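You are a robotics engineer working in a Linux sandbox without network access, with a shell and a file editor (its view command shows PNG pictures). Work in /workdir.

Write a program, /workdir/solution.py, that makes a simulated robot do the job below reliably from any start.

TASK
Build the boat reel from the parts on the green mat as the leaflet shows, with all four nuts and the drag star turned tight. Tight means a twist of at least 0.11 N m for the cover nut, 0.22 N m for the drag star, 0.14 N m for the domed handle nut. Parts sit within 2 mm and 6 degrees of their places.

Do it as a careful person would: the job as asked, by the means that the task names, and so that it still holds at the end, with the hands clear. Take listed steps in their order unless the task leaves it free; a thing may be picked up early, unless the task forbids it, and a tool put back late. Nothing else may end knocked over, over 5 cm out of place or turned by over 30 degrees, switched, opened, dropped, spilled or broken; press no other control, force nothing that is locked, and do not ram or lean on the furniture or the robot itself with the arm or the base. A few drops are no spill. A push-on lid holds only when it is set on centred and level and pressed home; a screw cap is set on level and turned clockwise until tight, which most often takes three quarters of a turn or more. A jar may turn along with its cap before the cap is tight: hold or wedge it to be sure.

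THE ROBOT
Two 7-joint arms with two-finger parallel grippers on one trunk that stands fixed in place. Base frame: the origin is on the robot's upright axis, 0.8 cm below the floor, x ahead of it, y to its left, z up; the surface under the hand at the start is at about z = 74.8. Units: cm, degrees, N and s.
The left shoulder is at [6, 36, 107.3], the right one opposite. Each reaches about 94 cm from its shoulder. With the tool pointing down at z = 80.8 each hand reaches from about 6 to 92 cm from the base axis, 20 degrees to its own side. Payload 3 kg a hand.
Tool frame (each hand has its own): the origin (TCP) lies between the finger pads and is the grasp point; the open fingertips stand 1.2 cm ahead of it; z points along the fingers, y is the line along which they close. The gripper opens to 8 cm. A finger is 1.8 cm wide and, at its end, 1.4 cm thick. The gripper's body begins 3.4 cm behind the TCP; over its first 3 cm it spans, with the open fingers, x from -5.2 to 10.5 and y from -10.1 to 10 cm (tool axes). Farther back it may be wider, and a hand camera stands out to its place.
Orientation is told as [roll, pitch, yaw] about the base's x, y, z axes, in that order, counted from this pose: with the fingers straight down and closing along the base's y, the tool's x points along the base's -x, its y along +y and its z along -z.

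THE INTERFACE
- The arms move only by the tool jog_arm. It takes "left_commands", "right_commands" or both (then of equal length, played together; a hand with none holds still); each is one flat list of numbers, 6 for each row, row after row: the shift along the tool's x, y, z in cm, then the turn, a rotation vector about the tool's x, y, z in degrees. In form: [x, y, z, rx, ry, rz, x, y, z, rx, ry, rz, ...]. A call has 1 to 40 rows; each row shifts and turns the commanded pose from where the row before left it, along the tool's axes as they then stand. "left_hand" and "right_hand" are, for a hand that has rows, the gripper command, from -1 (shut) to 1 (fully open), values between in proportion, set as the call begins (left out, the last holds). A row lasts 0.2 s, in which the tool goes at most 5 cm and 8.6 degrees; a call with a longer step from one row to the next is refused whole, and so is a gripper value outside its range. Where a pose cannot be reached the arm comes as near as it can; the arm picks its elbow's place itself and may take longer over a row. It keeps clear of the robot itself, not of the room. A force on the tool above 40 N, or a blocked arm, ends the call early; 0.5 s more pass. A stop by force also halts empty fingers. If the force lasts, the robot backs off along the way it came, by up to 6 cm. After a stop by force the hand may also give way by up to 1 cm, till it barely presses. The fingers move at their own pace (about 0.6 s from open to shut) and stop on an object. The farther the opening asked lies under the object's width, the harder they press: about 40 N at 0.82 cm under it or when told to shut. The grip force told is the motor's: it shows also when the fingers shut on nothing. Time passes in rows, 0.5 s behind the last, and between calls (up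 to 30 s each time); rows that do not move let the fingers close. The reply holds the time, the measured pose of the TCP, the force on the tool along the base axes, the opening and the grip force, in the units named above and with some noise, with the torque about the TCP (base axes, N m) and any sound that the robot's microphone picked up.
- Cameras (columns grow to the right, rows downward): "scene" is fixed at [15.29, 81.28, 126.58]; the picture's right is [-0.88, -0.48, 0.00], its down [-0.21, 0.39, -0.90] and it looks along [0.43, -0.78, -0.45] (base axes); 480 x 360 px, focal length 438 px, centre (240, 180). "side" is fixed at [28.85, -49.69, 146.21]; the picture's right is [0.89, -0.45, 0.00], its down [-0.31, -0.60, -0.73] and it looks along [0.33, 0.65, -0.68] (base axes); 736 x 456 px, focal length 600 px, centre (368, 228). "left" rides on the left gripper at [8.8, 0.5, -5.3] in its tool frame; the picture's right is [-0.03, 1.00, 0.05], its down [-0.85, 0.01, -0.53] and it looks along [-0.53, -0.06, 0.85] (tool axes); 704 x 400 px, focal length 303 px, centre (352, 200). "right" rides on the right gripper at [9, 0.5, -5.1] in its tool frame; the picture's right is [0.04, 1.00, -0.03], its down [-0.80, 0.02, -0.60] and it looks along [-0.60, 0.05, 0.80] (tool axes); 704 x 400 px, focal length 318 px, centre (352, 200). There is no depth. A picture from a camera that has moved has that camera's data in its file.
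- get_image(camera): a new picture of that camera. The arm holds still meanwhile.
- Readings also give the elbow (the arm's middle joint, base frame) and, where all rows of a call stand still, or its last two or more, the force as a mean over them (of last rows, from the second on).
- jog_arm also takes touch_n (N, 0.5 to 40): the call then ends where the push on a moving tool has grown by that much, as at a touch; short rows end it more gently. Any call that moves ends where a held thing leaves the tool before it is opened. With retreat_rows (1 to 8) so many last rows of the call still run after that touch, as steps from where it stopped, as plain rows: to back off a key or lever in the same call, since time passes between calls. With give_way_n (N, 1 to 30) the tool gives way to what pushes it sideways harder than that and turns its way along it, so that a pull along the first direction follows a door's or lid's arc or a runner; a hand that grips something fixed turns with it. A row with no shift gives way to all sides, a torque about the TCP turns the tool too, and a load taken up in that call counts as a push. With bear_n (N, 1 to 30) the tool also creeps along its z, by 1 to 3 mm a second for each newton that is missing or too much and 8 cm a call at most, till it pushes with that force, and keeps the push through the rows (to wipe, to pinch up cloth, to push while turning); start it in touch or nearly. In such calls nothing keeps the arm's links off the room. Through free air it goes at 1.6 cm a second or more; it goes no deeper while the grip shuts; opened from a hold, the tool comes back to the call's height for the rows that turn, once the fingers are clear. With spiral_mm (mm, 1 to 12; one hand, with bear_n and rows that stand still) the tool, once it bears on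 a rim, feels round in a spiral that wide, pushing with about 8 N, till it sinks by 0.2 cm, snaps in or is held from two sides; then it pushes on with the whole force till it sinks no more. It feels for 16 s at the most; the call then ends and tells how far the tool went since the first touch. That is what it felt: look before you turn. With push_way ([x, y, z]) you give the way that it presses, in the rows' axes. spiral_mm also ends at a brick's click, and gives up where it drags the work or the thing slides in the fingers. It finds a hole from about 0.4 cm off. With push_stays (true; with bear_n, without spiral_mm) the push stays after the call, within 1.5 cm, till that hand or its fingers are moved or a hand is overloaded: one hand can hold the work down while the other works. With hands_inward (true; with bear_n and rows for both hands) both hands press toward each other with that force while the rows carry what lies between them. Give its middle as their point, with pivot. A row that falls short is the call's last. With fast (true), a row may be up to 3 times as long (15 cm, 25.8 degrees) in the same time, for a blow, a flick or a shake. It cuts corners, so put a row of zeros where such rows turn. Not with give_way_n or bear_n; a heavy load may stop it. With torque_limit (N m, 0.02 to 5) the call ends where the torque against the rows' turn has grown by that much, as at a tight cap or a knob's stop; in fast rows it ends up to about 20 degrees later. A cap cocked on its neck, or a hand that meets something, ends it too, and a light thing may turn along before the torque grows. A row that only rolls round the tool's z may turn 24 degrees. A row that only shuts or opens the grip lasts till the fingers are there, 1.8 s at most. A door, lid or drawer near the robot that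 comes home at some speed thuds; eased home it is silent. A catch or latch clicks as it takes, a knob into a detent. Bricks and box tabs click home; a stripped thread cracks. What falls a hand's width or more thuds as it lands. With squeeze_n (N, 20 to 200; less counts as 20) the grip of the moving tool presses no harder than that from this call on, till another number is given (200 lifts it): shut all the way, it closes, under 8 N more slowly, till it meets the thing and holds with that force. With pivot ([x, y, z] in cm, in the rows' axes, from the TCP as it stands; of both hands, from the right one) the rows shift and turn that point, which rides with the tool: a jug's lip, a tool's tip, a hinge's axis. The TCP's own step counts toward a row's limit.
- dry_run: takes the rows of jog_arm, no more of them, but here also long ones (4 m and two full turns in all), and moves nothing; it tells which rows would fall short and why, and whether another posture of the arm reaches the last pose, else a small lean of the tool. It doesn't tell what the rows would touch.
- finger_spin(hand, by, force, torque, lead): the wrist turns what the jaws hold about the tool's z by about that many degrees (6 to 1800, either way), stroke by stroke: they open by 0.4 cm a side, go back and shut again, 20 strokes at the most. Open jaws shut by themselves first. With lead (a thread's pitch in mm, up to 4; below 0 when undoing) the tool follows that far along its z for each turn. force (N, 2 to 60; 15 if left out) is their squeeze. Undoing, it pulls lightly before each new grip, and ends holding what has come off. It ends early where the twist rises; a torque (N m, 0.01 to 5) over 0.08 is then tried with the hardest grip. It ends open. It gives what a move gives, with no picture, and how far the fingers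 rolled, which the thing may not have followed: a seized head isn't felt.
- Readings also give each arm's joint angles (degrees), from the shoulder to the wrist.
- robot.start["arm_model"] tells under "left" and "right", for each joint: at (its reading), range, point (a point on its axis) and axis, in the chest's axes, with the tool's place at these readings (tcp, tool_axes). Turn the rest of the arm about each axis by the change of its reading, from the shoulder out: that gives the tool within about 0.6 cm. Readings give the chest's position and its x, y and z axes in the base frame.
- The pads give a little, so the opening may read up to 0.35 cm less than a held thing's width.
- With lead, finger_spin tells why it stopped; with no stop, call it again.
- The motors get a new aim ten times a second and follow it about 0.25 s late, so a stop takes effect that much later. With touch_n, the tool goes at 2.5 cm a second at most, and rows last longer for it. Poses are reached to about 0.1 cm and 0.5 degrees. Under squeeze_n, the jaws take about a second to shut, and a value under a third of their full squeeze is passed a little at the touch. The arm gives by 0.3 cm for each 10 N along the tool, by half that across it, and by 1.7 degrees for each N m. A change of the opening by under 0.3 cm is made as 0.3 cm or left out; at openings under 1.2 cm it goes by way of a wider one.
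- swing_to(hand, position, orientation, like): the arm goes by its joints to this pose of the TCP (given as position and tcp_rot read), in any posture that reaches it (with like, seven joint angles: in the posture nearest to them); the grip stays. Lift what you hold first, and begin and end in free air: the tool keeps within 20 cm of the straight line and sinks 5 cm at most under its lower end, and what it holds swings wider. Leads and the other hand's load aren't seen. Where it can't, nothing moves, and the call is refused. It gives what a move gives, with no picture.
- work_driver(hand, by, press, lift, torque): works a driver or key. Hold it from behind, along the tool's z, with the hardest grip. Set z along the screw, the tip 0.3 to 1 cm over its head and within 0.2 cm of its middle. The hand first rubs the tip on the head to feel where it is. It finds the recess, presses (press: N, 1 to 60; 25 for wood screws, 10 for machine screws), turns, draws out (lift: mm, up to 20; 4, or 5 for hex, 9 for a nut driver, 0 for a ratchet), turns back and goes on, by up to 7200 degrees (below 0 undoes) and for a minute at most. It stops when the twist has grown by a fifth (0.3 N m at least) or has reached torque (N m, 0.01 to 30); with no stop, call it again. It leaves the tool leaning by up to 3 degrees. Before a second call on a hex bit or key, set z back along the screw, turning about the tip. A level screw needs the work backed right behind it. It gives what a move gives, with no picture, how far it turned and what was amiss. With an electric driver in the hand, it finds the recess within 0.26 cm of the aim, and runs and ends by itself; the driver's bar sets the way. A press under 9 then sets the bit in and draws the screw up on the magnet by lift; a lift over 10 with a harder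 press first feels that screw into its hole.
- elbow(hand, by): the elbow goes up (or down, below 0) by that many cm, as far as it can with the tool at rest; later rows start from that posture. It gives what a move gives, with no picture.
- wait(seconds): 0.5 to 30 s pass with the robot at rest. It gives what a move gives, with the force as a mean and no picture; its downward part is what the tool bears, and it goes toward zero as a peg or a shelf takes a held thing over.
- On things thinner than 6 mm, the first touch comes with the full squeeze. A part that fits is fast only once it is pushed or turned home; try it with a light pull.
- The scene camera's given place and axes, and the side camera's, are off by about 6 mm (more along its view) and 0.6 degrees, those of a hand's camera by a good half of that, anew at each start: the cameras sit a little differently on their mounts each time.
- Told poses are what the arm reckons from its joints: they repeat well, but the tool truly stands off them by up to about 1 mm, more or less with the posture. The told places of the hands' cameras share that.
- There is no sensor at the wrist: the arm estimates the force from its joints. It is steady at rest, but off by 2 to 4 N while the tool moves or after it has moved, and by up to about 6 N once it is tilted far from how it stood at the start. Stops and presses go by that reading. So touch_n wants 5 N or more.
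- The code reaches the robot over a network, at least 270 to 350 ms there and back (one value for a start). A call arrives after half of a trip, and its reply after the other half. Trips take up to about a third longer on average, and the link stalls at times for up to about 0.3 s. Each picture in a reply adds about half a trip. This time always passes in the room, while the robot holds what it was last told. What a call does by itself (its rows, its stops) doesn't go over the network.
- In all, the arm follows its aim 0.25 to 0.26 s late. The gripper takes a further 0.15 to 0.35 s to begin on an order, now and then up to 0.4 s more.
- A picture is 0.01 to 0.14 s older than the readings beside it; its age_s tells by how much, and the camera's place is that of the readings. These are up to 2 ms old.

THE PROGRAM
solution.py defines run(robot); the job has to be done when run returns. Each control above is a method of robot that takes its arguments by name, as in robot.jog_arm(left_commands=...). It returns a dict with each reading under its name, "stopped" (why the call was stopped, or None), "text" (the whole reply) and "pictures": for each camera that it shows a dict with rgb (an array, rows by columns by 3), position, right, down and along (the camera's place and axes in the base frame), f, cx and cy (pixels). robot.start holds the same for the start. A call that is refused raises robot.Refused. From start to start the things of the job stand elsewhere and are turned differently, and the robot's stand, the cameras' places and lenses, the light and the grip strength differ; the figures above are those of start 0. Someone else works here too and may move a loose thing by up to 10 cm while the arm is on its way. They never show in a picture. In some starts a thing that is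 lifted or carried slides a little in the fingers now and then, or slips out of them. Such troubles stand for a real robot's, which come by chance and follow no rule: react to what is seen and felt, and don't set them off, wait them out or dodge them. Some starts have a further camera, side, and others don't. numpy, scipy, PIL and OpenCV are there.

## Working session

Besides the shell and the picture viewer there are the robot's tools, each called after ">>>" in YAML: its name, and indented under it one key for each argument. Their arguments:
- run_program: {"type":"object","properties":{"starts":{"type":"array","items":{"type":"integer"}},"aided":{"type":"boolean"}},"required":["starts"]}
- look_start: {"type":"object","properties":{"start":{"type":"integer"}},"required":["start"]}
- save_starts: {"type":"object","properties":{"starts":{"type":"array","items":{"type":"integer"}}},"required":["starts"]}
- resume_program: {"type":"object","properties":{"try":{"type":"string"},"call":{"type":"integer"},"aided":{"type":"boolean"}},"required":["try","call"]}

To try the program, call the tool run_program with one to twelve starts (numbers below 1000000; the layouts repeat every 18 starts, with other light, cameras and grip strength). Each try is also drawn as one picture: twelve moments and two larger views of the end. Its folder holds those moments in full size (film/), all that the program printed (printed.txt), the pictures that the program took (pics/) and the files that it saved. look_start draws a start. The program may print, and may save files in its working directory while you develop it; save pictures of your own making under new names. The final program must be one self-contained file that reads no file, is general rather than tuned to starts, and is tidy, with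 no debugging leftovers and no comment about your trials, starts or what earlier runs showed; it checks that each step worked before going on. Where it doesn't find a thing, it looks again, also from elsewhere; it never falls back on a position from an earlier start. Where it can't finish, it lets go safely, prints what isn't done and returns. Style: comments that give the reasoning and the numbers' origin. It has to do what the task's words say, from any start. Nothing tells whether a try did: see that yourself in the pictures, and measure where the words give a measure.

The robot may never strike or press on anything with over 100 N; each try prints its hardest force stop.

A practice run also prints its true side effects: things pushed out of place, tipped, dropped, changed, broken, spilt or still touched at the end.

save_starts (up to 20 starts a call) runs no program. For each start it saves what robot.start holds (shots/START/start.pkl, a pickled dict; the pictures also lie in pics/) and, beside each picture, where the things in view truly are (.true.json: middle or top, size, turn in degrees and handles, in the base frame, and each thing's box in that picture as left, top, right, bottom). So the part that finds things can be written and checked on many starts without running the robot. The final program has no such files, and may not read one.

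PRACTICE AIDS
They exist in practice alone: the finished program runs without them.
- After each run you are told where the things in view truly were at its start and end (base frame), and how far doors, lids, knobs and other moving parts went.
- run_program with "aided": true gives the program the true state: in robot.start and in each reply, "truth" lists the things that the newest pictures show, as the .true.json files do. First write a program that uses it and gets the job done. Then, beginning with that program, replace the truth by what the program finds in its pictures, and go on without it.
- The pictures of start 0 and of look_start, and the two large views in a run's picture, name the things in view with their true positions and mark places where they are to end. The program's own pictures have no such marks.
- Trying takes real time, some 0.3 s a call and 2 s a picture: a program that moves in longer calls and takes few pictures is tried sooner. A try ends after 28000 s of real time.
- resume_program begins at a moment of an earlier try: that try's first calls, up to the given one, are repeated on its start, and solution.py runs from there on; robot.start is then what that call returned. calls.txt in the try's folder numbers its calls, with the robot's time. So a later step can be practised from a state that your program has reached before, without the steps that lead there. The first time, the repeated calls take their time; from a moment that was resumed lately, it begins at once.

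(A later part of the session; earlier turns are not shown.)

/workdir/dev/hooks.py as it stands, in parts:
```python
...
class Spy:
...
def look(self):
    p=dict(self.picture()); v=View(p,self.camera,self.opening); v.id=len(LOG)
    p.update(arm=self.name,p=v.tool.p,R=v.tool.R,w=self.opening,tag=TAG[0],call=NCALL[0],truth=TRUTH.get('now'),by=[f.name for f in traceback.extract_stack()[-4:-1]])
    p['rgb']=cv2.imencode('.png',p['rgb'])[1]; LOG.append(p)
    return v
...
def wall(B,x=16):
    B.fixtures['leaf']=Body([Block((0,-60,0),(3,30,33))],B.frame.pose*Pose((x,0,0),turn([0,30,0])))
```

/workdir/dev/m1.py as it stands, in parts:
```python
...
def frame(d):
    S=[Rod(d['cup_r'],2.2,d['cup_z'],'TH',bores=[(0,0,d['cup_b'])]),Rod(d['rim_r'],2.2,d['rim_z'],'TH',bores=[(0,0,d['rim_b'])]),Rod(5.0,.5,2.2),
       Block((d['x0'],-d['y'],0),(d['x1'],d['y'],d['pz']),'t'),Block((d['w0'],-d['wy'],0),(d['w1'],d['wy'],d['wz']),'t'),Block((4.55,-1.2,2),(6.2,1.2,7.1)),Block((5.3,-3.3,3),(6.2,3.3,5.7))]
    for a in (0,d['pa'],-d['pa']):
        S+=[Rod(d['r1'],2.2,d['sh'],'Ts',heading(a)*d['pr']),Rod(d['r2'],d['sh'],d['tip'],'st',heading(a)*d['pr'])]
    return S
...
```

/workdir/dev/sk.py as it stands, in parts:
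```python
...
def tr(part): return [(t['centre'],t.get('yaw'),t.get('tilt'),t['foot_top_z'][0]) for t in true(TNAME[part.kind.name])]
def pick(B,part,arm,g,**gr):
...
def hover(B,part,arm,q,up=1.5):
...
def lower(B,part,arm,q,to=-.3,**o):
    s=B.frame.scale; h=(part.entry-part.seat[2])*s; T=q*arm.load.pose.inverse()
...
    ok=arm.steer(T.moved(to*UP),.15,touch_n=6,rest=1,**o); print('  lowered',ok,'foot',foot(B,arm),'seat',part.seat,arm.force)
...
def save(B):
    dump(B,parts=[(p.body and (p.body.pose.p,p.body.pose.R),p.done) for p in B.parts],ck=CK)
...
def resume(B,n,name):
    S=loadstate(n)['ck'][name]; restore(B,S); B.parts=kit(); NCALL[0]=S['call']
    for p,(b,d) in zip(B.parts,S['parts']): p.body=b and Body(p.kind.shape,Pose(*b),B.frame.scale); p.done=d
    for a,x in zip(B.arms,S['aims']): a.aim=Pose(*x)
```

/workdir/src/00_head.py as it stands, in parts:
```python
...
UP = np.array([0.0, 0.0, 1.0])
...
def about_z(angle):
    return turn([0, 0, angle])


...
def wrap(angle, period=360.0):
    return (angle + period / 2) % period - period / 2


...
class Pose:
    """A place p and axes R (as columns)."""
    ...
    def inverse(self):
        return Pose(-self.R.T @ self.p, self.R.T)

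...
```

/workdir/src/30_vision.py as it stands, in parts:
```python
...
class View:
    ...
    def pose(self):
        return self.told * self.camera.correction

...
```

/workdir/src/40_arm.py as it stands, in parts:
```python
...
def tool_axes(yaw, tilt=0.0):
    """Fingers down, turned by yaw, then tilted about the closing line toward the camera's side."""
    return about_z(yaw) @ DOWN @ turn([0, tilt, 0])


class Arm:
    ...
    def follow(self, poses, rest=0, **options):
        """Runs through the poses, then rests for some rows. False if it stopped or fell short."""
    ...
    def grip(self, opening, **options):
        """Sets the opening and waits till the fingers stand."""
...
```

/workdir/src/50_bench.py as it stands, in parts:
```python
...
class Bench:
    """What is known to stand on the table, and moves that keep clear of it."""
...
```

```bash
cd /workdir && cat src/40_arm.py src/50_bench.py src/60_parts.py
```

```text
# ---------------------------------------------------------------- one arm

DOWN = np.diag([-1.0, 1.0, -1.0])  # tool axes at roll = pitch = yaw = 0
STILL = [0.0] * 6
# Lengths from robot.start["arm_model"]: shoulder to elbow, elbow to wrist, and from the wrist
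# to the TCP along and across the tool; the forearm's roll axis is 12.1 degrees off its length.
UPPER_ARM, FOREARM, WRIST_ALONG, WRIST_ACROSS, FOREARM_SKEW = 32.66, 39.28, 20.7, 8.8, 12.1


def tool_axes(yaw, tilt=0.0):
    """Fingers down, turned by yaw, then tilted about the closing line toward the camera's side."""
    return about_z(yaw) @ DOWN @ turn([0, tilt, 0])


class Arm:
    """Moves one arm to poses in the base frame and keeps its latest readings."""

    def __init__(self, robot, name):
        self.robot, self.name, self.side = robot, name, 1 if name == 'left' else -1
        self.shoulder = np.add(robot.start['chest position'], robot.start['arm_model'][name]['point'][0])
        self.roll_range = robot.start['arm_model'][name]['range'][6]
        self.read(robot.start)
        self.aim = self.pose  # the commanded pose, from which jog_arm counts
        picture = robot.start['pictures'].get(name) or self.picture()
        self.camera = Camera(self.pose.inverse() * told_pose(picture))
        self.load = None  # the held part's body, in the tool frame
        self.frame = None  # the reel's frame as this arm's camera places it

    def read(self, reply):
        def own(key):
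            return np.array(reply[f'{self.name}_{key}'], float)

        R = Rotation.from_euler('xyz', own('tcp_rot'), degrees=True).as_matrix() @ DOWN
        self.pose, self.force, self.torque = Pose(own('position'), R), own('force'), own('ft_torque')
        self.opening, self.grip_force = float(own('gripper_width')), float(own('grip_force'))
        self.joints, self.elbow = own('joint angles'), own('elbow')
        return reply

    def picture(self):
        return self.robot.get_image(camera=self.name)['pictures'][self.name]

    def look(self):
        return View(self.picture(), self.camera, self.opening)

    def posture(self, tool):
        """With the elbow up: the wrist's place, its bend (joint 6) and its roll (joint 7)."""
        z, forearm = tool.R[:, 2], unit((tool.p - self.shoulder) * (1, 1, 0))
        for _ in range(5):
            out = unit(forearm - z * (forearm @ z))
            wrist = tool.p - WRIST_ALONG * z - WRIST_ACROSS * out
            reach, line = norm(wrist - self.shoulder), unit(wrist - self.shoulder)
            cosine = (reach ** 2 + FOREARM ** 2 - UPPER_ARM ** 2) / (2 * reach * FOREARM)
            dip = math.acos(np.clip(cosine, -1, 1)) + math.radians(FOREARM_SKEW)
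            forearm = unit(forearm + 3 * (line * math.cos(dip) - unit(UP - line * line[2]) * math.sin(dip)))
        bend = math.degrees(math.acos(np.clip(forearm @ z, -1, 1))) * np.sign(np.cross(z, out) @ np.cross(line, UP))
        roll = -self.side * math.degrees(math.atan2(out @ tool.R[:, 1], -out @ tool.R[:, 0]))
        middle = np.mean(self.roll_range)
        return wrist, bend, middle + wrap(roll - middle)

    def reaches(self, tool, spare=1.0):
        """Whether the pose keeps off the arm's limits; spare scales the margins."""
        wrist, bend, roll = self.posture(tool)
        return (norm(wrist - self.shoulder) < UPPER_ARM + FOREARM - 0.5 - spare
                and norm((wrist - self.shoulder)[:2]) > 21 + 2 * spare and 6 + 4 * spare < bend < 165
                and self.roll_range[0] + 6 + 6 * spare < roll < self.roll_range[1] - 6 - 6 * spare)

    def between(self, a, b, step=4.0, twist=7.5):
        """Poses from a (not included) to b, rolling the way round that joint 7 allows."""
        lean = rotvec_of(swing(a.R[:, 2], b.R[:, 2]))
        expected = (self.side * (self.posture(a)[2] - self.posture(b)[2])
                    + azimuth(a.p - self.shoulder) - azimuth(b.p - self.shoulder))
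        roll = expected + wrap(rotvec_of((turn(lean) @ a.R).T @ b.R)[2] - expected)
        n = max(1, math.ceil(max(norm(b.p - a.p) / step, math.hypot(norm(lean), roll) / twist)))
        return [Pose(a.p + (b.p - a.p) * t, turn(lean * t) @ a.R @ about_z(roll * t))
                for t in np.arange(1, n + 1) / n]

    def jog(self, rows, **options):
        options[self.name + '_commands'] = [float(x) for row in rows for x in row]
        return self.read(self.robot.jog_arm(**options))

    def follow(self, poses, rest=0, **options):
        """Runs through the poses, then rests for some rows. False if it stopped or fell short."""
        poses = list(poses) + [poses[-1]] * rest
        for first in range(0, len(poses), 40):
            leg = [self.aim] + poses[first:first + 40]
            steps = [a.inverse() * b for a, b in zip(leg, leg[1:])]
            reply = self.jog([[*s.p, *rotvec_of(s.R)] for s in steps], **options)
            self.aim = leg[-1]
            miss = self.aim.inverse() * self.pose
            if reply['stopped'] or 'out of reach' in reply['text'] or norm(miss.p) > 1.2:
                self.aim = self.pose
                return False
        return True

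    def go(self, goal, step=4.0, **options):
        return self.follow(self.between(self.aim, goal, step), **options)

    def shift(self, way, step=4.0, **options):
        return self.go(self.aim.moved(way), step, **options)

    def steer(self, goal, step=1.0, **options):
        """Goes to the goal, allowing for how far friction leaves the tool behind its aim."""
        return self.go(Pose(self.aim.p + goal.p - self.pose.p, goal.R @ self.pose.R.T @ self.aim.R), step, **options)

    def grip(self, opening, **options):
        """Sets the opening and waits till the fingers stand."""
        options[self.name + '_hand'] = float(np.clip(opening / 4 - 1, -1, 1))
        self.jog([STILL] * 4, **options)
        for _ in range(5):
            before = self.opening
            if abs(before - opening) < 0.1:
                break
            self.jog([STILL] * 2)
            if abs(self.opening - before) < 0.03:
                break

    def lift_elbow(self):
        """The elbow drifts sideways as the arm works; poses repeat best with it on top."""
        across = unit(np.cross(UP, self.posture(self.pose)[0] - self.shoulder))
        if abs((self.elbow - self.shoulder) @ across) > 7:
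            try:
                self.read(self.robot.elbow(hand=self.name, by=15))
            except self.robot.Refused:
                pass


# ---------------------------------------------------------------- the bench

class Bench:
    """What is known to stand on the table, and moves that keep clear of it."""

    def __init__(self, robot):
        self.robot = robot
        self.arms = [Arm(robot, 'left'), Arm(robot, 'right')]
        self.active = None
        self.frame = None
        self.fixtures = {}
        self.parts = []
        self.views = []

    @property
    def level(self):
        return self.frame.pose.p[2]

    def bodies(self, but=()):
        return [self.frame, *self.fixtures.values(), *(p.body for p in self.parts if p.body and p not in but)]

    def gap(self, points, but=()):
        """The least distance from the points to anything on the table."""
        points = points[points[:, 2] < self.level + 36]
        return min(body.distance(points).min() for body in self.bodies(but)) if len(points) else 9.0

    def is_free(self, arm, tool, margin):
        points = [HOUSING[::3], finger_points(arm.opening)[::4]]
        if arm.load:
            points += [arm.load.point(solid.surface(1.0)) for solid in arm.load.shape]
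        points = tool(np.vstack(points))
        return points[:, 2].min() > self.level + margin and self.gap(points) > margin

    def route(self, arm, goal):
        """The lowest free way to the goal: straight, or up, across and down."""
        start = arm.aim
        stops = [[start, goal]]
        for z in np.arange(min(start.p[2], goal.p[2]) + 2, self.level + 36, 2.0):
            stops.append([start] + [end.moved(UP * (z - end.p[2])) for end in (start, goal) if z > end.p[2]] + [goal])
        # Where the way would stretch or fold the arm too far, pass a pose in mid reach.
        way = unit(unit((start.p - arm.shoulder) * (1, 1, 0)) + unit((goal.p - arm.shoulder) * (1, 1, 0)))
        roll = (arm.posture(start)[2] + arm.posture(goal)[2]) / 2
        middle = Pose([*(arm.shoulder + 55 * way)[:2], self.level + 28], tool_axes(azimuth(way) + arm.side * roll))
        stops += [[start, start.moved(UP * rise), middle, goal.moved(UP * rise), goal] for rise in (0, 5, 10, 15, 20)]
        for corners in stops:
            legs = [arm.between(a, b) for a, b in zip(corners, corners[1:])]
            if not all(arm.reaches(pose, 0) for leg in legs for pose in leg):
                continue
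            # Straight up from the start and down to the goal was checked when these were chosen.
            across = [pose for a, b in zip(corners, corners[1:]) if norm((a.p - b.p)[:2]) + norm(a.R - b.R).sum() > 0.01
                      for pose in [a] + arm.between(a, b, 2.0)]
            if all(self.is_free(arm, pose, 1.6) for pose in across):
                return [pose for leg in legs for pose in leg + leg[-1:]]
        return None

    def travel(self, arm, goal):
        for _ in range(3):
            poses = self.route(arm, goal)
            if poses is None:
                break
            arrived = arm.follow(poses, rest=1)
            arm.lift_elbow()
            if arrived:
                return
        raise Failed(f'the {arm.name} hand found no way')

    def use(self, arm):
        """Parks the other arm out to its own side, and calibrates this one's camera at first use."""
        if arm is not self.active:
            other = self.arms[arm is self.arms[0]]
            way = other.side * 35
            self.travel(other, Pose([*(other.shoulder + 42 * heading(way))[:2], self.level + 34], tool_axes(way)))
            self.active = arm
        if arm.frame is None:
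            self.calibrate(arm)
        self.frame = arm.frame

    def aim_camera(self, arm, target, distance, axes):
        """The tool pose that shows the target a little above the picture's middle, clear of the fingers."""
        return Pose(target - axes @ arm.camera.mount(unit([0, -0.1, 1]) * distance), axes)

    def locate_frame(self):
        found = [find_frame(arm.look(), 74.0) for arm in self.arms]
        score, self.frame = max(found, key=lambda f: f[0])
        if score < 0.5:
            raise Failed('the frame was not found')

    def overhead(self, arm, eyes):
        """Tool poses, all turned alike, that put the camera at these places looking down; None if out of reach."""
        way, now = azimuth(eyes[0] - arm.shoulder), arm.posture(arm.aim)[2]
        for tilt in (32, 22, 10):
            for roll in sorted((-180, -135, -90, -45, 0, 45, 90), key=lambda roll: abs(roll - now) + roll % 180):
                axes = tool_axes(way + arm.side * roll, tilt)
                poses = [Pose(eye - axes @ arm.camera.mount.p, axes) for eye in eyes]
                if all(arm.reaches(pose) and self.is_free(arm, pose, 2.0) for pose in poses):
                    return poses
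        return None

    def calibrate(self, arm):
        """Takes pictures of the frame from five places, each with another opening of the fingers."""
        ahead = unit((self.frame.pose.p - arm.shoulder) * (1, 1, 0))
        axes = np.array([ahead, np.cross(UP, ahead), UP])
        eyes = self.frame.pose.p + np.array([(0, 0, 36), (-2, 10, 27), (4, 0, 26), (-2, -10, 27), (-5, 0, 24)]) @ axes
        poses = next(filter(None, (self.overhead(arm, eyes - back * ahead) for back in range(0, 20, 2))), None)
        if poses is None:
            raise Failed(f'the {arm.name} camera cannot be brought over the frame')
        views = []
        for pose, opening in zip(poses, (0.5, 2.0, 4.0, 6.0, 8.0)):
            self.travel(arm, pose)
            arm.grip(opening)
            views.append(arm.look())
        self.frame = arm.frame = calibrated(arm.camera, views, self.frame)
        self.views += views


# ---------------------------------------------------------------- the parts and their places

class Part:
    """One part of the kit. seat: its place in the frame's axes. entry: the height in those axes at
    which its foot first meets what guides it. torque: the twist that it needs, if it is screwed."""

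    def __init__(self, kind, at, z, entry, torque=None):
        self.kind, self.seat, self.entry, self.torque = kind, np.array([*at, z]), entry, torque
        self.body = None  # where it is; None while that is not known, or while it is held
        self.done = False

    def places(self, frame):
        """The poses in which it sits right."""
        yaws = {BRIDGE: [0], COVER: [0], HANDLE: [-90, 90]}.get(self.kind, np.arange(2.5, 360, 5))
        return [Pose(frame.point(self.seat), frame.pose.R @ about_z(yaw)) for yaw in yaws]


def kit():
    """The parts in the leaflet's order. Each seat's height is the sum of what lies under it."""
    middle, post_tips, shaft_tip = (0, 0), 11.5, 15.0
    return [Part(BEARING, middle, 2.3, 2.72), Part(SPOOL, middle, 2.5, 3.3), Part(BRIDGE, middle, 7.6, post_tips),
            Part(RATCHET, SHAFT, 8.0, shaft_tip), Part(PINION, middle, 8.0, 9.6), Part(GEAR, SHAFT, 8.4, shaft_tip),
            Part(DISC, SHAFT, 9.4, shaft_tip), Part(PLATE, SHAFT, 9.6, shaft_tip), Part(COVER, middle, 8.0, post_tips),
            *(Part(NUT, post, 10.6, post_tips, 0.11) for post in POSTS),
            Part(SLEEVE, SHAFT, 10.5, shaft_tip), Part(STAR, SHAFT, 12.2, shaft_tip, 0.22),
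            Part(HANDLE, SHAFT, 13.4, shaft_tip), Part(CAP, SHAFT, 14.0, shaft_tip, 0.14)]


def grasp_of(kind, scale, yaw, tilt):
    """The tool's pose against the part, with the fingertips' lowest edge at the kind's height."""
    under = TIP * math.cos(math.radians(tilt)) + 0.9 * abs(math.sin(math.radians(tilt)))
    return Pose(np.array([*kind.at, kind.tips]) * scale + under * UP, tool_axes(yaw, tilt))
```

```bash
cd /workdir && cat dev/sk.py dev/hooks.py dev/b.sh dev/e6.py dev/e8.py
```

```text
def assign(B,T):
    B.parts=kit(); used=[]
    for p in B.parts:
        k=p.kind
        for t in T:
            if TNAME[k.name] in t['name'] and t not in used:
                used.append(t); p.body=Body(k.shape,Pose([*t['centre'][:2],t['foot_top_z'][0]],about_z(t['yaw']+(90 if k in (BRIDGE,COVER) else 0))),B.frame.scale); break
def clearance(B,tool,opening,part):
    return min(B.gap(tool(np.vstack([HOUSING,finger_points(opening),finger_points(part.kind.width*B.frame.scale)])),[part]),1.5)
def plan(B,part,lift=0,arms=None,yaws=None,tilts=(0,-6,6,-12,12,-18,-24,-30)):
    k=part.kind; s=B.frame.scale; best=(1e9,)
    for tilt in tilts:
        if abs(tilt)/10>best[0]: break
        for arm in arms or B.arms:
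            def cost(tool,op):
                if not (arm.reaches(tool) and arm.reaches(tool.moved(8*UP))): return 1e9
                c=clearance(B,tool,op,part)
                return (1.5-c)**3*2+abs(arm.posture(tool)[2]+20)/300+(20 if c<.1 else 0)
            free=len(part.places(B.frame))>2
            def place(g): return min([(cost((p*g).moved(lift*UP),k.width*s+.8),i,p) for i,p in enumerate(part.places(B.frame))])
            if free: pl=place(grasp_of(k,s,0,tilt))
            for yaw in yaws or k.closing or range(0,360,10):
                g=grasp_of(k,s,yaw,tilt); c=cost(part.body.pose*g,k.width*s+1.6)
                if c>best[0]: continue
                q=(pl[0],0,pl[2]*Pose(R=about_z(-yaw))) if free else place(g)
                c+=q[0]+abs(tilt)/10+(0 if arm is B.active else .5)
                if c<best[0]: best=(c,arm,g,q[2],yaw,tilt)
    c,arm,g,q,yaw,tilt=best
    print('plan',k.name,arm.name,'cost %.2f'%c,'yaw',yaw,'tilt',tilt,'place yaw %.0f'%wrap((q*g).yaw+180-B.frame.pose.yaw),'clear %.2f %.2f'%(clearance(B,part.body.pose*g,k.width*s+1.6,part),clearance(B,(q*g).moved(lift*UP),k.width*s+.8,part)))
    return arm,g,q
def tr(part): return [(t['centre'],t.get('yaw'),t.get('tilt'),t['foot_top_z'][0]) for t in true(TNAME[part.kind.name])]
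def pick(B,part,arm,g,**gr):
    k=part.kind; s=B.frame.scale; B.use(arm); TAG[0]='pick '+k.name; spin=5 if k.period else 0
    B.travel(arm,(part.body.pose*g).moved(10*UP)); arm.grip(k.width*s+1.6)
    others=B.bodies([part]); views=[arm.look()]; b=part.body; print('  truth',tr(part))
    b=scan([b.at(b.pose*Pose(R=about_z(a))) for a in (np.arange(-15,15,3) if k is RATCHET else np.arange(-36,36,3) if k is STAR else [0])],views,grid(1,.07),others)[1]; b=refine(b,views,others,spin=spin)
    print('  A',b.pose.p,'%.2f'%match(b,views,others))
    arm.go((b.pose*g).moved(2.5*UP),rest=2); views.append(arm.look()); b=refine(b,views,others,rise=.1,spin=spin)
    print('  B',b.pose.p,'%.2f'%match(b,views,others))
    arm.steer(b.pose*g,.4,touch_n=6,rest=2); views.append(arm.look()); b=refine(b,views,others,rise=.1,spin=spin)
    print('  C',b.pose.p,'%.2f'%match(b,views,others),'tool err',arm.pose.p-(b.pose*g).p)
    arm.grip(0,**gr); v=arm.look(); b=b.at(b.pose.moved(-v.tool.R[:,1]*v.tool.inverse()(b.point([*k.at,k.tips]))[1])); d=refine(b,[v],others,spin=spin)
    print('  D',d.pose.p,'%.2f'%match(d,[v],others),'w %.2f'%(arm.opening/s),arm.grip_force,arm.force)
    arm.load=d.at(v.tool.inverse()*d.pose); part.body=None; print('  load',arm.load.pose.p,'want',g.inverse().p)
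    arm.shift(2*UP,.7); arm.shift(8*UP)
def hover(B,part,arm,q,up=1.5):
    k=part.kind; s=B.frame.scale; TAG[0]='place '+k.name; spin=5 if k.period else 0
    h=(part.entry-part.seat[2])*s; rel=B.frame.pose.inverse()*q
    B.travel(arm,(q*arm.load.pose.inverse()).moved(max(h+4,13-part.seat[2])*UP))
    views=[arm.look()]
    arm.go((q*arm.load.pose.inverse()).moved((h+up)*UP),1.0,rest=2,touch_n=8); views.append(arm.look())
    held=arm.load.at(views[-1].tool*arm.load.pose)
    d=refine(held,views[-1:],spin=spin); print('  held',(views[-1].tool.inverse()*d.pose).p,'%.2f'%match(d,views[-1:]))
    e=refine(held,views[-1:],spin=spin,rise=.3,lean=5); print('  held6',(views[-1].tool.inverse()*e.pose).p,rotvec_of(views[-1].tool.R.T@e.pose.R@held.pose.R.T@views[-1].tool.R),'%.2f'%match(e,views[-1:]),tr(part),d.pose.p)
    arm.load=d.at(views[-1].tool.inverse()*d.pose)
    for v in views:
        f=refine(B.frame,[v],[p.body for p in B.parts if p.done]+[arm.load.at(v.tool*arm.load.pose)],rise=.1,spin=1); print('  frame',f.pose.p-B.frame.pose.p,'%.2f'%(f.pose.yaw-B.frame.pose.yaw))
    return f.pose*rel
def foot(B,arm): return B.frame.local((arm.pose*arm.load.pose).p)
def lower(B,part,arm,q,to=-.3,**o):
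    s=B.frame.scale; h=(part.entry-part.seat[2])*s; T=q*arm.load.pose.inverse()
    arm.steer(T.moved((h+.4)*UP),.4,rest=2,touch_n=6); print('  err',arm.pose.p-T.p)
    ok=arm.steer(T.moved(to*UP),.15,touch_n=6,rest=1,**o); print('  lowered',ok,'foot',foot(B,arm),'seat',part.seat,arm.force)
def release(B,part,arm,q):
    k=part.kind; s=B.frame.scale
    arm.grip(k.width*s+.8); arm.load=None; part.body=Body(k.shape,q,s); part.done=True; TAG[0]='check '+k.name
    views=[]
    arm.shift(2*UP,.7,rest=1); views.append(arm.look()); arm.shift(8*UP,rest=2); views.append(arm.look()); others=B.bodies([part])
    b=refine(part.body,views,others,rise=.3,spin=5 if k.period else 0); print('  placed',B.frame.local(b.pose.p),'%.2f'%match(b,views,others),tr(part),'want',q.p)
def save(B):
    dump(B,parts=[(p.body and (p.body.pose.p,p.body.pose.R),p.done) for p in B.parts],ck=CK)
CK={}
def checkpoint(B,name):
    CK[name]=dict(state(B),call=NCALL[0],parts=[(p.body and (p.body.pose.p,p.body.pose.R),p.done) for p in B.parts],aims=[(a.aim.p,a.aim.R) for a in B.arms]); print('CHECKPOINT',name,NCALL[0])
def resume(B,n,name):
    S=loadstate(n)['ck'][name]; restore(B,S); B.parts=kit(); NCALL[0]=S['call']
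    for p,(b,d) in zip(B.parts,S['parts']): p.body=b and Body(p.kind.shape,Pose(*b),B.frame.scale); p.done=d
    for a,x in zip(B.arms,S['aims']): a.aim=Pose(*x)

# ======== development hooks ========
import pickle,time,os,sys,traceback
np.set_printoptions(suppress=True,precision=2,linewidth=200)
LOG=[]; TRUTH={}; NCALL=[0]; VERBOSE=[False]; TAG=['']
STD=('stops so far','time_s','left_','right_','chest','left joints','right joints','taken')
def extra(r): return [l for l in r['text'].split('\n') if not l.startswith(STD)]
class Spy:
    def __init__(s,robot): s._r=robot; s.start=robot.start; s.Refused=robot.Refused; s.note(robot.start)
    def note(s,r):
        if r.get('truth'):
            TRUTH['now']=r['truth']
    def __getattr__(s,n):
        def f(**k):
            NCALL[0]+=1
            r=getattr(s._r,n)(**k); s.note(r); s.last=r
            a=k.get('hand') or ('left' if 'left_commands' in k else 'right' if 'right_commands' in k else None)
            if a and n not in ('dry_run','elbow') and (VERBOSE[0] or extra(r)):
                o={x:y for x,y in k.items() if 'commands' not in x and x!='hand'}
                print(f'  [{NCALL[0]}]',n if n!='jog_arm' else '',a[0],{x:(round(y,2) if isinstance(y,float) else y) for x,y in o.items()} or '',r[a+'_position'],r[a+'_tcp_rot'],'F',r[a+'_force'],'T',r[a+'_ft_torque'],'w',r[a+'_gripper_width'],r[a+'_grip_force'],' | '.join(extra(r)).replace("the force on the tool changed by as much as was asked; the commanded pose now lies on the row's line, as far along as the tool got",'TOUCH'))
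            return r
        return f
_look=Arm.look
def look(self):
    p=dict(self.picture()); v=View(p,self.camera,self.opening); v.id=len(LOG)
    p.update(arm=self.name,p=v.tool.p,R=v.tool.R,w=self.opening,tag=TAG[0],call=NCALL[0],truth=TRUTH.get('now'),by=[f.name for f in traceback.extract_stack()[-4:-1]])
    p['rgb']=cv2.imencode('.png',p['rgb'])[1]; LOG.append(p)
    return v
Arm.look=look
def true(name): return [t for t in TRUTH.get('now',[]) if name in t['name']]
def state(B):
    return dict(arms={a.name:dict(mount=(a.camera.told_mount.p,a.camera.told_mount.R),error=a.camera.error.copy(),frame=a.frame and (a.frame.pose.p,a.frame.pose.R,a.frame.scale),
        more={k:v for k,v in vars(a.camera).items() if k not in('told_mount','error') and isinstance(v,(float,np.ndarray))}) for a in B.arms},active=B.active and B.active.name)
def dump(B,**more):
    pickle.dump(LOG,open('log.pkl','wb')); pickle.dump(dict(state(B),**more),open('state.pkl','wb'))
def restore(B,S):
    for a in B.arms:
        d=S['arms'][a.name]; a.camera.told_mount=Pose(*d['mount']); a.camera.error=d['error']; vars(a.camera).update(d.get('more',{}))
        if d['frame']: a.frame=Body(FRAME,Pose(*d['frame'][:2]),d['frame'][2])
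        if a.name==S['active']: B.active=a; B.frame=a.frame
def loadstate(n,f='state.pkl'):
    import glob
    return pickle.load(open(glob.glob(f'/workdir/runs/{n:03d}_*/' if isinstance(n,int) else f'/workdir/runs/{n[0]:03d}_start{n[1]}/')[0]+f,'rb'))
TNAME={'bearing':'bearing','spool':'spool','bridge':'gear bridge','ratchet wheel':'ratchet','pinion':'pinion gear','drive gear':'brass drive gear','drag disc':'carbon','pressure plate':'pressure','gear cover':'gear cover','cover nut':'cover nut','spacer sleeve':'sleeve','drag star':'drag star','handle':'twin grip','handle nut':'domed'}
ALLK=[BEARING,SPOOL,BRIDGE,RATCHET,PINION,GEAR,DISC,PLATE,COVER,NUT,SLEEVE,STAR,HANDLE,CAP]
def truth_parts(B,T):
    import types
    for k in ALLK:
        for t in T:
            if TNAME[k.name] in t['name']:
                B.parts.append(types.SimpleNamespace(kind=k,body=Body(k.shape,Pose([*t['centre'][:2],t['foot_top_z'][0]],about_z(t['yaw']+(90 if k in (BRIDGE,COVER) else 0))),B.frame.scale)))
def wall(B,x=16):
    B.fixtures['leaf']=Body([Block((0,-60,0),(3,30,33))],B.frame.pose*Pose((x,0,0),turn([0,30,0])))
#!/bin/bash
cd /workdir; cat src/*.py dev/hooks.py "${@/#/dev/}" > solution.py; python3 -m py_compile solution.py; date
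def run(robot):
    robot=Spy(robot); B=Bench(robot); L,R=B.arms; t=time.time(); T=robot.start['truth']
    try:
        B.locate_frame(); assign(B,T); wall(B)
        for a in (R,L):
            TAG[0]='cal'; B.use(a); print(a.name,a.camera.error,a.frame.pose.p,a.frame.pose.yaw,a.frame.scale,time.time()-t,NCALL)
        for i,part in enumerate(B.parts[:9]):
            checkpoint(B,i)
            arm,g,q=plan(B,part); rel=B.frame.pose.inverse()*q; pick(B,part,arm,g); q=hover(B,part,arm,B.frame.pose*rel); lower(B,part,arm,q); arm.look(); release(B,part,arm,q)
        checkpoint(B,9)
        print(time.time()-t,NCALL)
    finally: save(B)
def run(robot):
    robot=Spy(robot); B=Bench(robot); L,R=B.arms; t=time.time()
    try:
        resume(B,(10,16),9); wall(B); part=B.parts[9]; s=B.frame.scale
        arm,g,q=plan(B,part,arms=[L],tilts=[0]); rel=B.frame.pose.inverse()*q*Pose(R=about_z(100)); pick(B,part,arm,g); q=hover(B,part,arm,B.frame.pose*rel); VERBOSE[0]=True; lower(B,part,arm,q)
        c=arm.aim.p-.1*UP; y0=wrap(arm.aim.yaw+180); H=arm.name+'_hand'; A=216
        def yaw(): arm.look(); print('    nut',tr(part)[0],robot.last['time_s'] if 'time_s' in robot.last else '',round(time.time()-t))
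        for i in range(16):
            P=[arm.aim]+[Pose(c-UP*.08*a/360,tool_axes(y0-a)) for a in np.linspace(0,A,11)]
            ok=arm.follow(P,**{H:-1.},squeeze_n=20,torque_limit=.08); a=(y0-arm.pose.yaw-180+20)%360-20; c=c-UP*.08*a/360
            if i%3==0 or not ok: yaw()
            VERBOSE[0]=False
            arm.follow([arm.aim]+[Pose(arm.aim.p,arm.aim.R@about_z(-b)) for b in np.linspace(0,a,11)[1:]],**{H:(1.66*s+.7)/4-1}); VERBOSE[0]=True
            if not ok and i>3: break
        arm.grip(0,squeeze_n=20); yaw()
        for i in range(8):
            arm.follow([Pose(arm.aim.p,arm.aim.R@about_z(b)) for b in (2,4,6,8)],rest=2); yaw()
        arm.grip(0,squeeze_n=200)
        for i in range(10):
            arm.follow([Pose(arm.aim.p,arm.aim.R@about_z(b)) for b in (3,6,9,12)],rest=2); yaw()
        print(time.time()-t,NCALL)
    finally: save(B)
```

```bash
cd /workdir && cat dev/lib.py dev/vw.py dev/tr.py dev/sheet.py dev/e7.py; tail -60 runs/012_start16/printed.txt; ls runs/012_start16 runs/010_start16; ls shots | head -50
```

```text
import glob,sys
for f in sorted(glob.glob('/workdir/src/*.py')): exec(compile(open(f).read(),f,'exec'))
from vw import sv,zoom,load
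def mkviews(L,cams=None):
    cams={} if cams is None else cams
    out=[]
    for p in L:
        if p['arm'] not in cams: cams[p['arm']]=Camera(Pose(p['p'],p['R']).inverse()*told_pose(p))
        out.append(View(p,cams[p['arm']],p['w']))
    return out,cams
def draw(view,bodies,size=500,pad=12,g=0.8,others=()):
    rows=[(b,b.edges(view,[o for o in bodies if o is not b]+list(others))) for b in bodies]
    uv=np.vstack([view.trace(b,r)[0] for b,r in rows])
    if not len(uv): return np.zeros((size,size,3),'u1')
    lo,hi=uv.min(0)-pad,uv.max(0)+pad; w=int(max(hi-lo)); c=((lo+hi-w)/2).astype(int); s=size/w
    im=zoom(view.rgb,c[0],c[1],w,w,s,g,False)
    for q in (uv-c+.5)*s-.5: cv2.circle(im,tuple(np.rint(q*4).astype(int)),5,(255,0,60),-1,cv2.LINE_AA,2)
    return im
def adjust_shape(scene, spread, reaches=(3,2.5,2,1.5,1.5,1.5)):
    spread = np.asarray(spread, float); x=np.zeros(len(spread))
    def allrows(v,b): return np.vstack([e for s in b.shape for e in s.edges(b.local(v.pose.p))])
    for reach in reaches:
        found=[]
        for v,b,others in scene(x):
            rows=allrows(v,b); P=b.point(rows[:,:3]); m=v.shows(P)
            for o in (b,*others): m&=~o.hides(P,v.pose.p)
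            uv,n=v.trace(b,rows[m]); found.append((m,n,*v.nearest_edges(uv,n,rows[m,6],reach),rows))
        def across(y):
            o=[]
            for (v,b,_),f in zip(scene(y),found):
                r=allrows(v,b); r=r if len(r)==len(f[0]) else f[4]
                o.append((v.project(b.point(r[f[0],:3]))*f[1]).sum(1))
            return np.concatenate(o)
        here=across(x); J=np.array([(across(x+1e-5*e)-here)/1e-5 for e in np.eye(len(x))]).T
        off=np.concatenate([f[2] for f in found]); st=np.concatenate([f[3] for f in found]); step=np.zeros(len(x))
        for width in np.geomspace(reach,max(.4,reach/5),6):
            w=st/(1+((off-J@step)/width)**2)**2/.25; N=J.T@(J*w[:,None])+np.diag(spread**-2.)
            step=np.linalg.solve(N,J.T@(w*off)-x/spread**2)
        x=x+step
    return x,np.linalg.inv(N)
def measure(name,fn,D,p,yaw,s,views,sp=.1,freez=1e-4):
    K=list(D)
    def body(x): return Body(fn({k:D[k]+v for k,v in zip(K,x[4:])}),Pose(np.array(p)+x[:3],about_z(yaw+x[3])),s)
    b=body(np.zeros(4+len(K))); views=[v for v in views if len(b.edges(v))>15]
    x,C=adjust_shape(lambda x:(lambda b:[(v,b,()) for v in views])(body(x)),[1,1,freez,3]+[2 if k.startswith('a_') else sp for k in K])
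    b=body(x); print(name,len(views),b.pose.p,round(b.pose.yaw,2),'match %.2f'%match(b,views),{k:round(float(D[k]+v),3) for k,v in zip(K,x[4:])})
    views.sort(key=lambda v:-len(b.edges(v))/norm(v.pose.p-b.pose.p)**2)
    return b,views
def runviews(r):
    L=load(r); S=load(r,'state.pkl'); V,c=mkviews(L)
    for k in c: c[k].error=S['arms'][k]['error']; vars(c[k]).update(S['arms'][k].get('more',{}))
    for i,(v,p) in enumerate(zip(V,L)): v.tag=p['tag']; v.log=p; v.id=i
    return V,S
TNAME={'bearing':'bearing','spool':'spool','bridge':'gear bridge','ratchet wheel':'ratchet','pinion':'pinion gear','drive gear':'brass drive gear','drag disc':'carbon','pressure plate':'pressure','gear cover':'gear cover','cover nut':'cover nut','spacer sleeve':'sleeve','drag star':'drag star','handle':'twin grip','handle nut':'domed'}
ALLK=[BEARING,SPOOL,BRIDGE,RATCHET,PINION,GEAR,DISC,PLATE,COVER,NUT,SLEEVE,STAR,HANDLE,CAP]
import pickle,numpy as np,cv2
np.set_printoptions(suppress=True,precision=3,linewidth=200)
def sv(n,ims,c):
    ims=list(ims)
    h=max(i.shape[0] for i in ims); w=max(i.shape[1] for i in ims)
    ims=[np.pad(i if i.ndim==3 else np.dstack([i]*3),((0,h-i.shape[0]),(0,w-i.shape[1]),(0,0))) for i in ims]
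    while len(ims)%c: ims.append(ims[0]*0)
    cv2.imwrite('/workdir/v/'+n+'.png',np.vstack([np.hstack(ims[i:i+c]) for i in range(0,len(ims),c)])[...,::-1])
def zoom(im,x,y,w,h,s,g=0.8,ticks=True):
    im=np.pad(im,((400,400),(400,400),(0,0)))[400+y:400+y+h,400+x:400+x+w]
    o=cv2.resize((255*(im/255.)**g).astype('u1'),None,fx=s,fy=s,interpolation=cv2.INTER_CUBIC)
    if ticks:
        for u in range((x+19)//20*20,x+w,20):
            X=int((u-x+.5)*s); cv2.line(o,(X,0),(X,6),(255,255,0),1); cv2.putText(o,str(u),(X-12,18),0,.4,(255,255,0),1)
        for v in range((y+19)//20*20,y+h,20):
            Y=int((v-y+.5)*s); cv2.line(o,(0,Y),(6,Y),(255,255,0),1); cv2.putText(o,str(v),(8,Y+4),0,.4,(255,255,0),1)
    return o
def load(r,n='log.pkl'):
    import glob
    L=pickle.load(open(glob.glob(f'/workdir/runs/{r:03d}_*/' if isinstance(r,int) else f'/workdir/runs/{r[0]:03d}_start{r[1]}/')[0]+n,'rb'))
    if n=='log.pkl':
        for p in L:
            if p['rgb'].ndim<3: p['rgb']=cv2.imdecode(p['rgb'],1)
    return L
import json,glob,sys,pickle,numpy as np
def truth(s):
    T={}
    for f in glob.glob(f'/workdir/shots/{s}/pics/*.true.json'):
        for t in json.load(open(f))['things']:
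            T[(t['name'],tuple(t['centre']))]=t
    return [T[k] for k in sorted(T)]
def start(s): return pickle.load(open(f'/workdir/shots/{s}/start.pkl','rb'))
from lib import *
import sys
def sheet(r,pick,name='a',cols=6,k=.66):
    V,S=runviews(r); ims=[]
    for v in V:
        if pick(v):
            im=cv2.resize(v.rgb[:,132:572],None,fx=k,fy=k,interpolation=cv2.INTER_AREA); im=(255*(im/255.)**.8).astype('u1'); cv2.putText(im,f'{v.id} {v.tag}',(2,14),0,.5,(255,0,0),1); ims.append(im)
    sv(name,ims,cols)
if __name__=='__main__':
    sheet(eval(sys.argv[1]),eval('lambda v:'+sys.argv[2]),**eval('dict('+(sys.argv[3] if len(sys.argv)>3 else '')+')'))
def run(robot):
    robot=Spy(robot); B=Bench(robot); L,R=B.arms; t=time.time(); T=robot.start['truth']; more={}
    try:
        B.locate_frame(); assign(B,T); wall(B)
        for a in (R,L):
            TAG[0]='cal'; B.use(a); print(a.name,a.camera.error,a.frame.pose.p,'%.2f %.4f'%(a.frame.pose.yaw,a.frame.scale),round(time.time()-t),NCALL)
            TAG[0]='survey'
            for x,y in ((10,0),(10,22*a.side),(-3,22*a.side),(-16,22*a.side),(-16,0)):
                P=B.overhead(a,[B.frame.pose([x,y,26])])
                if P and (y or a is min(B.arms,key=lambda a:norm(a.shoulder-B.frame.pose.p))): B.travel(a,P[0]); a.look()
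                elif not P: print('no view',x,y)
            if more: continue
            TAG[0]='roll'; above=B.frame.pose.p+17*UP; way=azimuth(above-a.shoulder)
            P=[Pose(above,tool_axes(way+a.side*roll)) for roll in (-180,0)]
            if not all(a.reaches(p) for p in P): continue
            for p in P: B.travel(a,p); v=a.look(); f=refine(B.frame,[v],spin=1,rise=.3); print('roll',f.pose.p-B.frame.pose.p,(f.pose.p-B.frame.pose.p)@v.tool.R)
            spots=[Pose(B.frame.pose([x,y,1.2]),tool_axes(way)) for x in range(-20,-9) for y in range(-14,15,2)]
            sp=max(spots,key=lambda p:min(2,B.gap(p(np.vstack([HOUSING[::4],finger_points(0)[::4]]))))-.02*norm(p.p-B.frame.pose.p))
            B.travel(a,sp.moved(10*UP)); a.grip(0); a.go(sp.moved(.6*UP),1,touch_n=6,rest=2); a.go(sp.moved(-.6*UP),.08,touch_n=5); a.read(robot.wait(seconds=.5))
            print('TOUCH level',a.pose.p[2]-1.2,'frame',B.level,a.force); more['touch']=(a.name,a.pose.p); a.shift(10*UP); a.grip(8)
        print('true',np.mean([t['foot_top_z'][0] for t in T if any(n in t['name'] for n in('nut','cover','bridge','star'))]),round(time.time()-t),NCALL)
    finally: dump(B,**more)
  load [-0.02  0.    1.45] want [0.   0.   1.44]
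  held [-0.02  0.01  1.45] 0.80
  held6 [-0.14  0.01  1.52] [-0.49 -0.16 -0.  ] 0.80 [([69.3, 2.2, 87.8], 53.0, 0, 87.2), ([68.4, 20.5, 75.4], -165.0, 0, 74.8)] [69.23  2.21 87.43]
  frame [-0.02  0.02  0.05] 0.06
  frame [-0.01  0.01  0.05] 0.04
  [269]  l {'touch_n': 6} [69.43, 2.12, 87.84] [0.3, 0.3, 53.0] F [0.5, -1.4, 1.5] T [0.09, 0.04, 0.13] w 1.43 36.4 
  err [ 0.07 -0.03  1.31]
  [270]  l {'touch_n': 6} [69.34, 2.13, 87.13] [0.0, -0.1, 53.0] F [-0.1, 0.3, 1.9] T [0.05, -0.11, 0.11] w 1.43 35.7 stopped in row 6 (left hand): TOUCH
  lowered False foot [ 4.26 -0.   11.29] seat [ 4.28  0.   10.6 ] [-0.1  0.3  1.9]
  [271]  l {'left_hand': -1.0, 'squeeze_n': 20, 'torque_limit': 0.08} [69.34, 2.18, 87.1] [0.0, 0.0, -58.2] F [1.3, -0.2, 1.6] T [0.05, 0.02, 0.1] w 1.45 23.0 stopped in row 8 (left hand): the torque grew by the amount asked; the commanded pose is now the measured one
    nut ([69.4, 2.1, 86.1], -58.0, 0, 85.5)  30
  [274]  l {'left_hand': -1.0, 'squeeze_n': 20, 'torque_limit': 0.08} [69.38, 2.16, 87.17] [-0.1, 0.1, 39.3] F [0.6, 0.8, 2.1] T [0.0, -0.25, 0.08] w 1.5 17.7 stopped in row 4 (left hand): the torque grew by the amount asked; the commanded pose is now the measured one
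    nut ([69.4, 2.1, 86.1], -71.0, 0, 85.5)  34
  [277]  l {'left_hand': -1.0, 'squeeze_n': 20, 'torque_limit': 0.08} [69.35, 2.14, 87.08] [-0.2, 0.1, -163.0] F [-0.2, 0.7, 3.2] T [0.15, -0.18, 0.17] w 1.48 18.0 
  [279]  l {'left_hand': -1.0, 'squeeze_n': 20, 'torque_limit': 0.08} [69.41, 2.16, 86.92] [0.2, 0.2, -163.0] F [1.5, -0.2, 1.1] T [0.13, -0.43, 0.12] w 1.5 17.5 
    nut ([69.4, 2.1, 86.0], -144.0, 0, 85.4)  47
  [282]  l {'left_hand': -1.0, 'squeeze_n': 20, 'torque_limit': 0.08} [69.34, 2.14, 86.99] [-0.2, 0.0, 46.7] F [-0.1, 1.8, 2.6] T [0.18, -0.1, 0.03] w 1.48 16.7 stopped in row 4 (left hand): the torque grew by the amount asked; the commanded pose is now the measured one
    nut ([69.4, 2.1, 86.0], -150.0, 0, 85.4)  52
  [285]  l {'squeeze_n': 20, 'left_hand': -1.0} [69.36, 2.16, 86.96] [-0.2, 0.0, 52.9] F [0.1, 0.2, 1.4] T [0.0, -0.15, 0.03] w 1.5 17.9 
  [286]  l  [69.36, 2.16, 86.96] [-0.2, 0.0, 52.9] F [0.1, 0.0, 1.5] T [0.02, -0.15, 0.03] w 1.5 17.5 
    nut ([69.4, 2.1, 86.0], -150.0, 0, 85.4)  58
  [288]  l  [69.36, 2.16, 86.96] [-0.2, 0.0, 44.9] F [0.2, -0.1, 1.4] T [0.1, -0.11, -0.05] w 1.5 17.6 
    nut ([69.4, 2.1, 86.0], -158.0, 0, 85.4)  60
  [290]  l  [69.36, 2.16, 86.96] [-0.2, 0.0, 37.0] F [-0.3, 0.8, 1.9] T [-0.1, -0.01, 0.07] w 1.5 17.7 
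    nut ([69.4, 2.1, 86.0], -166.0, 0, 85.4)  63
  [292]  l  [69.36, 2.16, 86.96] [-0.1, 0.0, 29.1] F [0.0, 0.5, 1.6] T [-0.1, -0.06, 0.04] w 1.5 17.8 
    nut ([69.4, 2.1, 86.0], -174.0, 0, 85.4)  65
  [294]  l  [69.35, 2.16, 86.96] [-0.1, 0.0, 20.9] F [1.1, -0.3, 0.7] T [0.06, 0.04, 0.14] w 1.5 17.5 
    nut ([69.4, 2.1, 86.0], 178.0, 0, 85.4)  68
  [296]  l  [69.35, 2.17, 86.95] [-0.1, 0.0, 12.9] F [1.0, 0.7, 0.6] T [-0.14, 0.12, 0.12] w 1.5 17.7 
    nut ([69.4, 2.1, 86.0], 170.0, 0, 85.4)  71
  [298]  l  [69.35, 2.17, 86.95] [-0.1, 0.0, 4.9] F [0.4, 0.1, 1.5] T [-0.03, 0.0, 0.13] w 1.5 17.3 
    nut ([69.4, 2.1, 86.0], 162.0, 0, 85.4)  73
  [300]  l  [69.35, 2.17, 86.95] [-0.1, 0.0, -3.0] F [0.0, 0.1, 1.4] T [-0.03, -0.08, 0.04] w 1.5 16.9 
    nut ([69.4, 2.1, 86.0], 154.0, 0, 85.4)  76
  [302]  l  [69.35, 2.17, 86.95] [-0.1, 0.0, -11.0] F [-0.1, 0.2, 1.1] T [0.03, -0.14, 0.0] w 1.5 17.3 
    nut ([69.4, 2.1, 85.9], 146.0, 0, 85.4)  79
  [304]  l {'squeeze_n': 200, 'left_hand': -1.0} [69.35, 2.17, 86.95] [-0.1, 0.0, -11.1] F [-0.1, 0.0, 1.1] T [0.04, -0.13, 0.02] w 1.45 36.1 
  [305]  l  [69.35, 2.17, 86.95] [-0.1, 0.0, -11.0] F [-0.3, 0.0, 1.3] T [0.04, -0.14, 0.01] w 1.45 35.9 
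  [306]  l  [69.35, 2.17, 86.95] [-0.1, 0.0, -23.2] F [1.7, 0.8, 0.4] T [-0.15, -0.13, -0.02] w 1.45 35.6 
    nut ([69.4, 2.1, 85.9], 134.0, 0, 85.4)  84
  [308]  l  [69.35, 2.18, 86.95] [0.0, 0.0, -35.1] F [-0.4, -1.0, 0.5] T [-0.01, -0.12, 0.08] w 1.45 36.1 
    nut ([69.4, 2.1, 85.9], 122.0, 0, 85.4)  87
  [310]  l  [69.35, 2.18, 86.94] [0.0, 0.0, -47.2] F [-0.9, 0.0, 0.3] T [-0.06, -0.19, 0.18] w 1.45 36.0 
    nut ([69.4, 2.1, 85.9], 110.0, 0, 85.4)  89
  [312]  l  [69.36, 2.18, 86.94] [0.0, 0.0, -59.2] F [1.4, 0.7, 1.3] T [-0.2, -0.02, 0.09] w 1.45 36.1 
    nut ([69.4, 2.1, 85.9], 98.0, 0, 85.4)  92
  [314]  l  [69.36, 2.18, 86.94] [0.0, 0.0, -71.1] F [0.5, -0.2, 0.3] T [0.07, -0.15, 0.16] w 1.45 35.9 
    nut ([69.4, 2.1, 85.9], 86.0, 0, 85.4)  94
  [316]  l  [69.36, 2.18, 86.94] [0.0, 0.0, -83.1] F [0.5, 0.7, 1.4] T [0.14, -0.1, 0.16] w 1.45 36.0 
    nut ([69.4, 2.1, 85.9], 74.0, 0, 85.4)  97
  [318]  l  [69.37, 2.18, 86.93] [0.0, 0.1, -94.9] F [0.5, 0.7, 1.0] T [0.03, -0.01, 0.11] w 1.45 36.1 
    nut ([69.4, 2.1, 85.9], 62.0, 0, 85.4)  100
  [320]  l  [69.37, 2.18, 86.93] [0.0, 0.0, -107.0] F [-0.3, -0.1, 0.0] T [-0.06, -0.16, 0.06] w 1.45 36.5 
    nut ([69.4, 2.1, 85.9], 50.0, 0, 85.4)  103
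  [322]  l  [69.37, 2.18, 86.93] [0.0, 0.0, -119.0] F [-0.9, -0.1, -1.9] T [0.0, -0.23, 0.08] w 1.45 36.1 
    nut ([69.4, 2.1, 85.9], 38.0, 0, 85.4)  105
  [324]  l  [69.38, 2.17, 86.93] [0.0, 0.0, -131.3] F [-0.2, 0.5, -1.6] T [-0.01, -0.04, 0.1] w 1.45 35.9 
    nut ([69.4, 2.1, 85.9], 26.0, 0, 85.4)  108
107.72188138961792 [325]
runs/010_start16:
calls.txt
film
film.png
log.pkl
pics
printed.txt
solution.py
state.pkl

runs/012_start16:
calls.txt
film
film.png
log.pkl
pics
printed.txt
solution.py
state.pkl
0
1
10
11
12
13
14
15
16
17
18
19
2
20
21
22
23
24
25
26
27
28
29
3
30
31
32
33
34
35
36
4
5
500006
6
7
8
9
```

View /workdir/start0/pics/000_side.png

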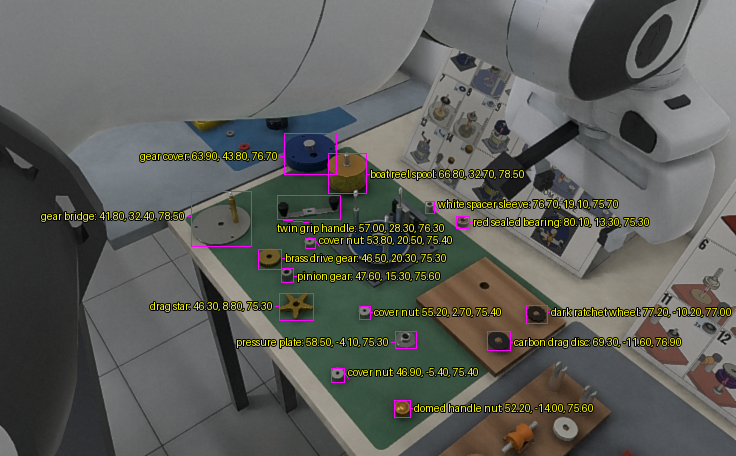

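```bash
cd /workdir && cat > dev/e8.py <<'EOF'
def run(robot):
    robot=Spy(robot); B=Bench(robot); L,R=B.arms; t=time.time()
    try:
        resume(B,(10,16),9); wall(B); part=B.parts[9]; s=B.frame.scale
        arm,g,q=plan(B,part,arms=[L],tilts=[0]); rel=B.frame.pose.inverse()*q*Pose(R=about_z(100)); pick(B,part,arm,g); q=hover(B,part,arm,B.frame.pose*rel); VERBOSE[0]=True; lower(B,part,arm,q)
        c=arm.aim.p-.1*UP; y0=wrap(arm.aim.yaw+180); H=arm.name+'_hand'; A=216
        def yaw(): arm.look(); print('    nut',tr(part)[0],round(time.time()-t)); return tr(part)[0][1]
        last=yaw()
        for i in range(20):
            P=[arm.aim]+[Pose(c-UP*.08*a/360,tool_axes(y0-a)) for a in np.linspace(0,A,11)]
            ok=arm.follow(P,rest=2,**{H:-1.},squeeze_n=20); a=A; c=c-UP*.08*a/360
            y=yaw(); slip=abs(wrap(last-y-A)); last=y
            VERBOSE[0]=False
            arm.follow([arm.aim]+[Pose(arm.aim.p,arm.aim.R@about_z(-b)) for b in np.linspace(0,a,11)[1:]],**{H:(1.66*s+.7)/4-1}); VERBOSE[0]=True
            if slip>15: break
        arm.grip(0,squeeze_n=20); yaw()
        for i in range(6):
            arm.follow([Pose(arm.aim.p,arm.aim.R@about_z(b)) for b in (2,4,6,8)],rest=2); yaw()
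        arm.grip(0,squeeze_n=200)
        for i in range(8):
            arm.follow([Pose(arm.aim.p,arm.aim.R@about_z(b)) for b in (3,6,9,12)],rest=2); yaw()
        print(time.time()-t,NCALL)
    finally: save(B)
EOF
dev/b.sh sk.py e8.py
```

```text
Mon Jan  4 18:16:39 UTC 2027
```

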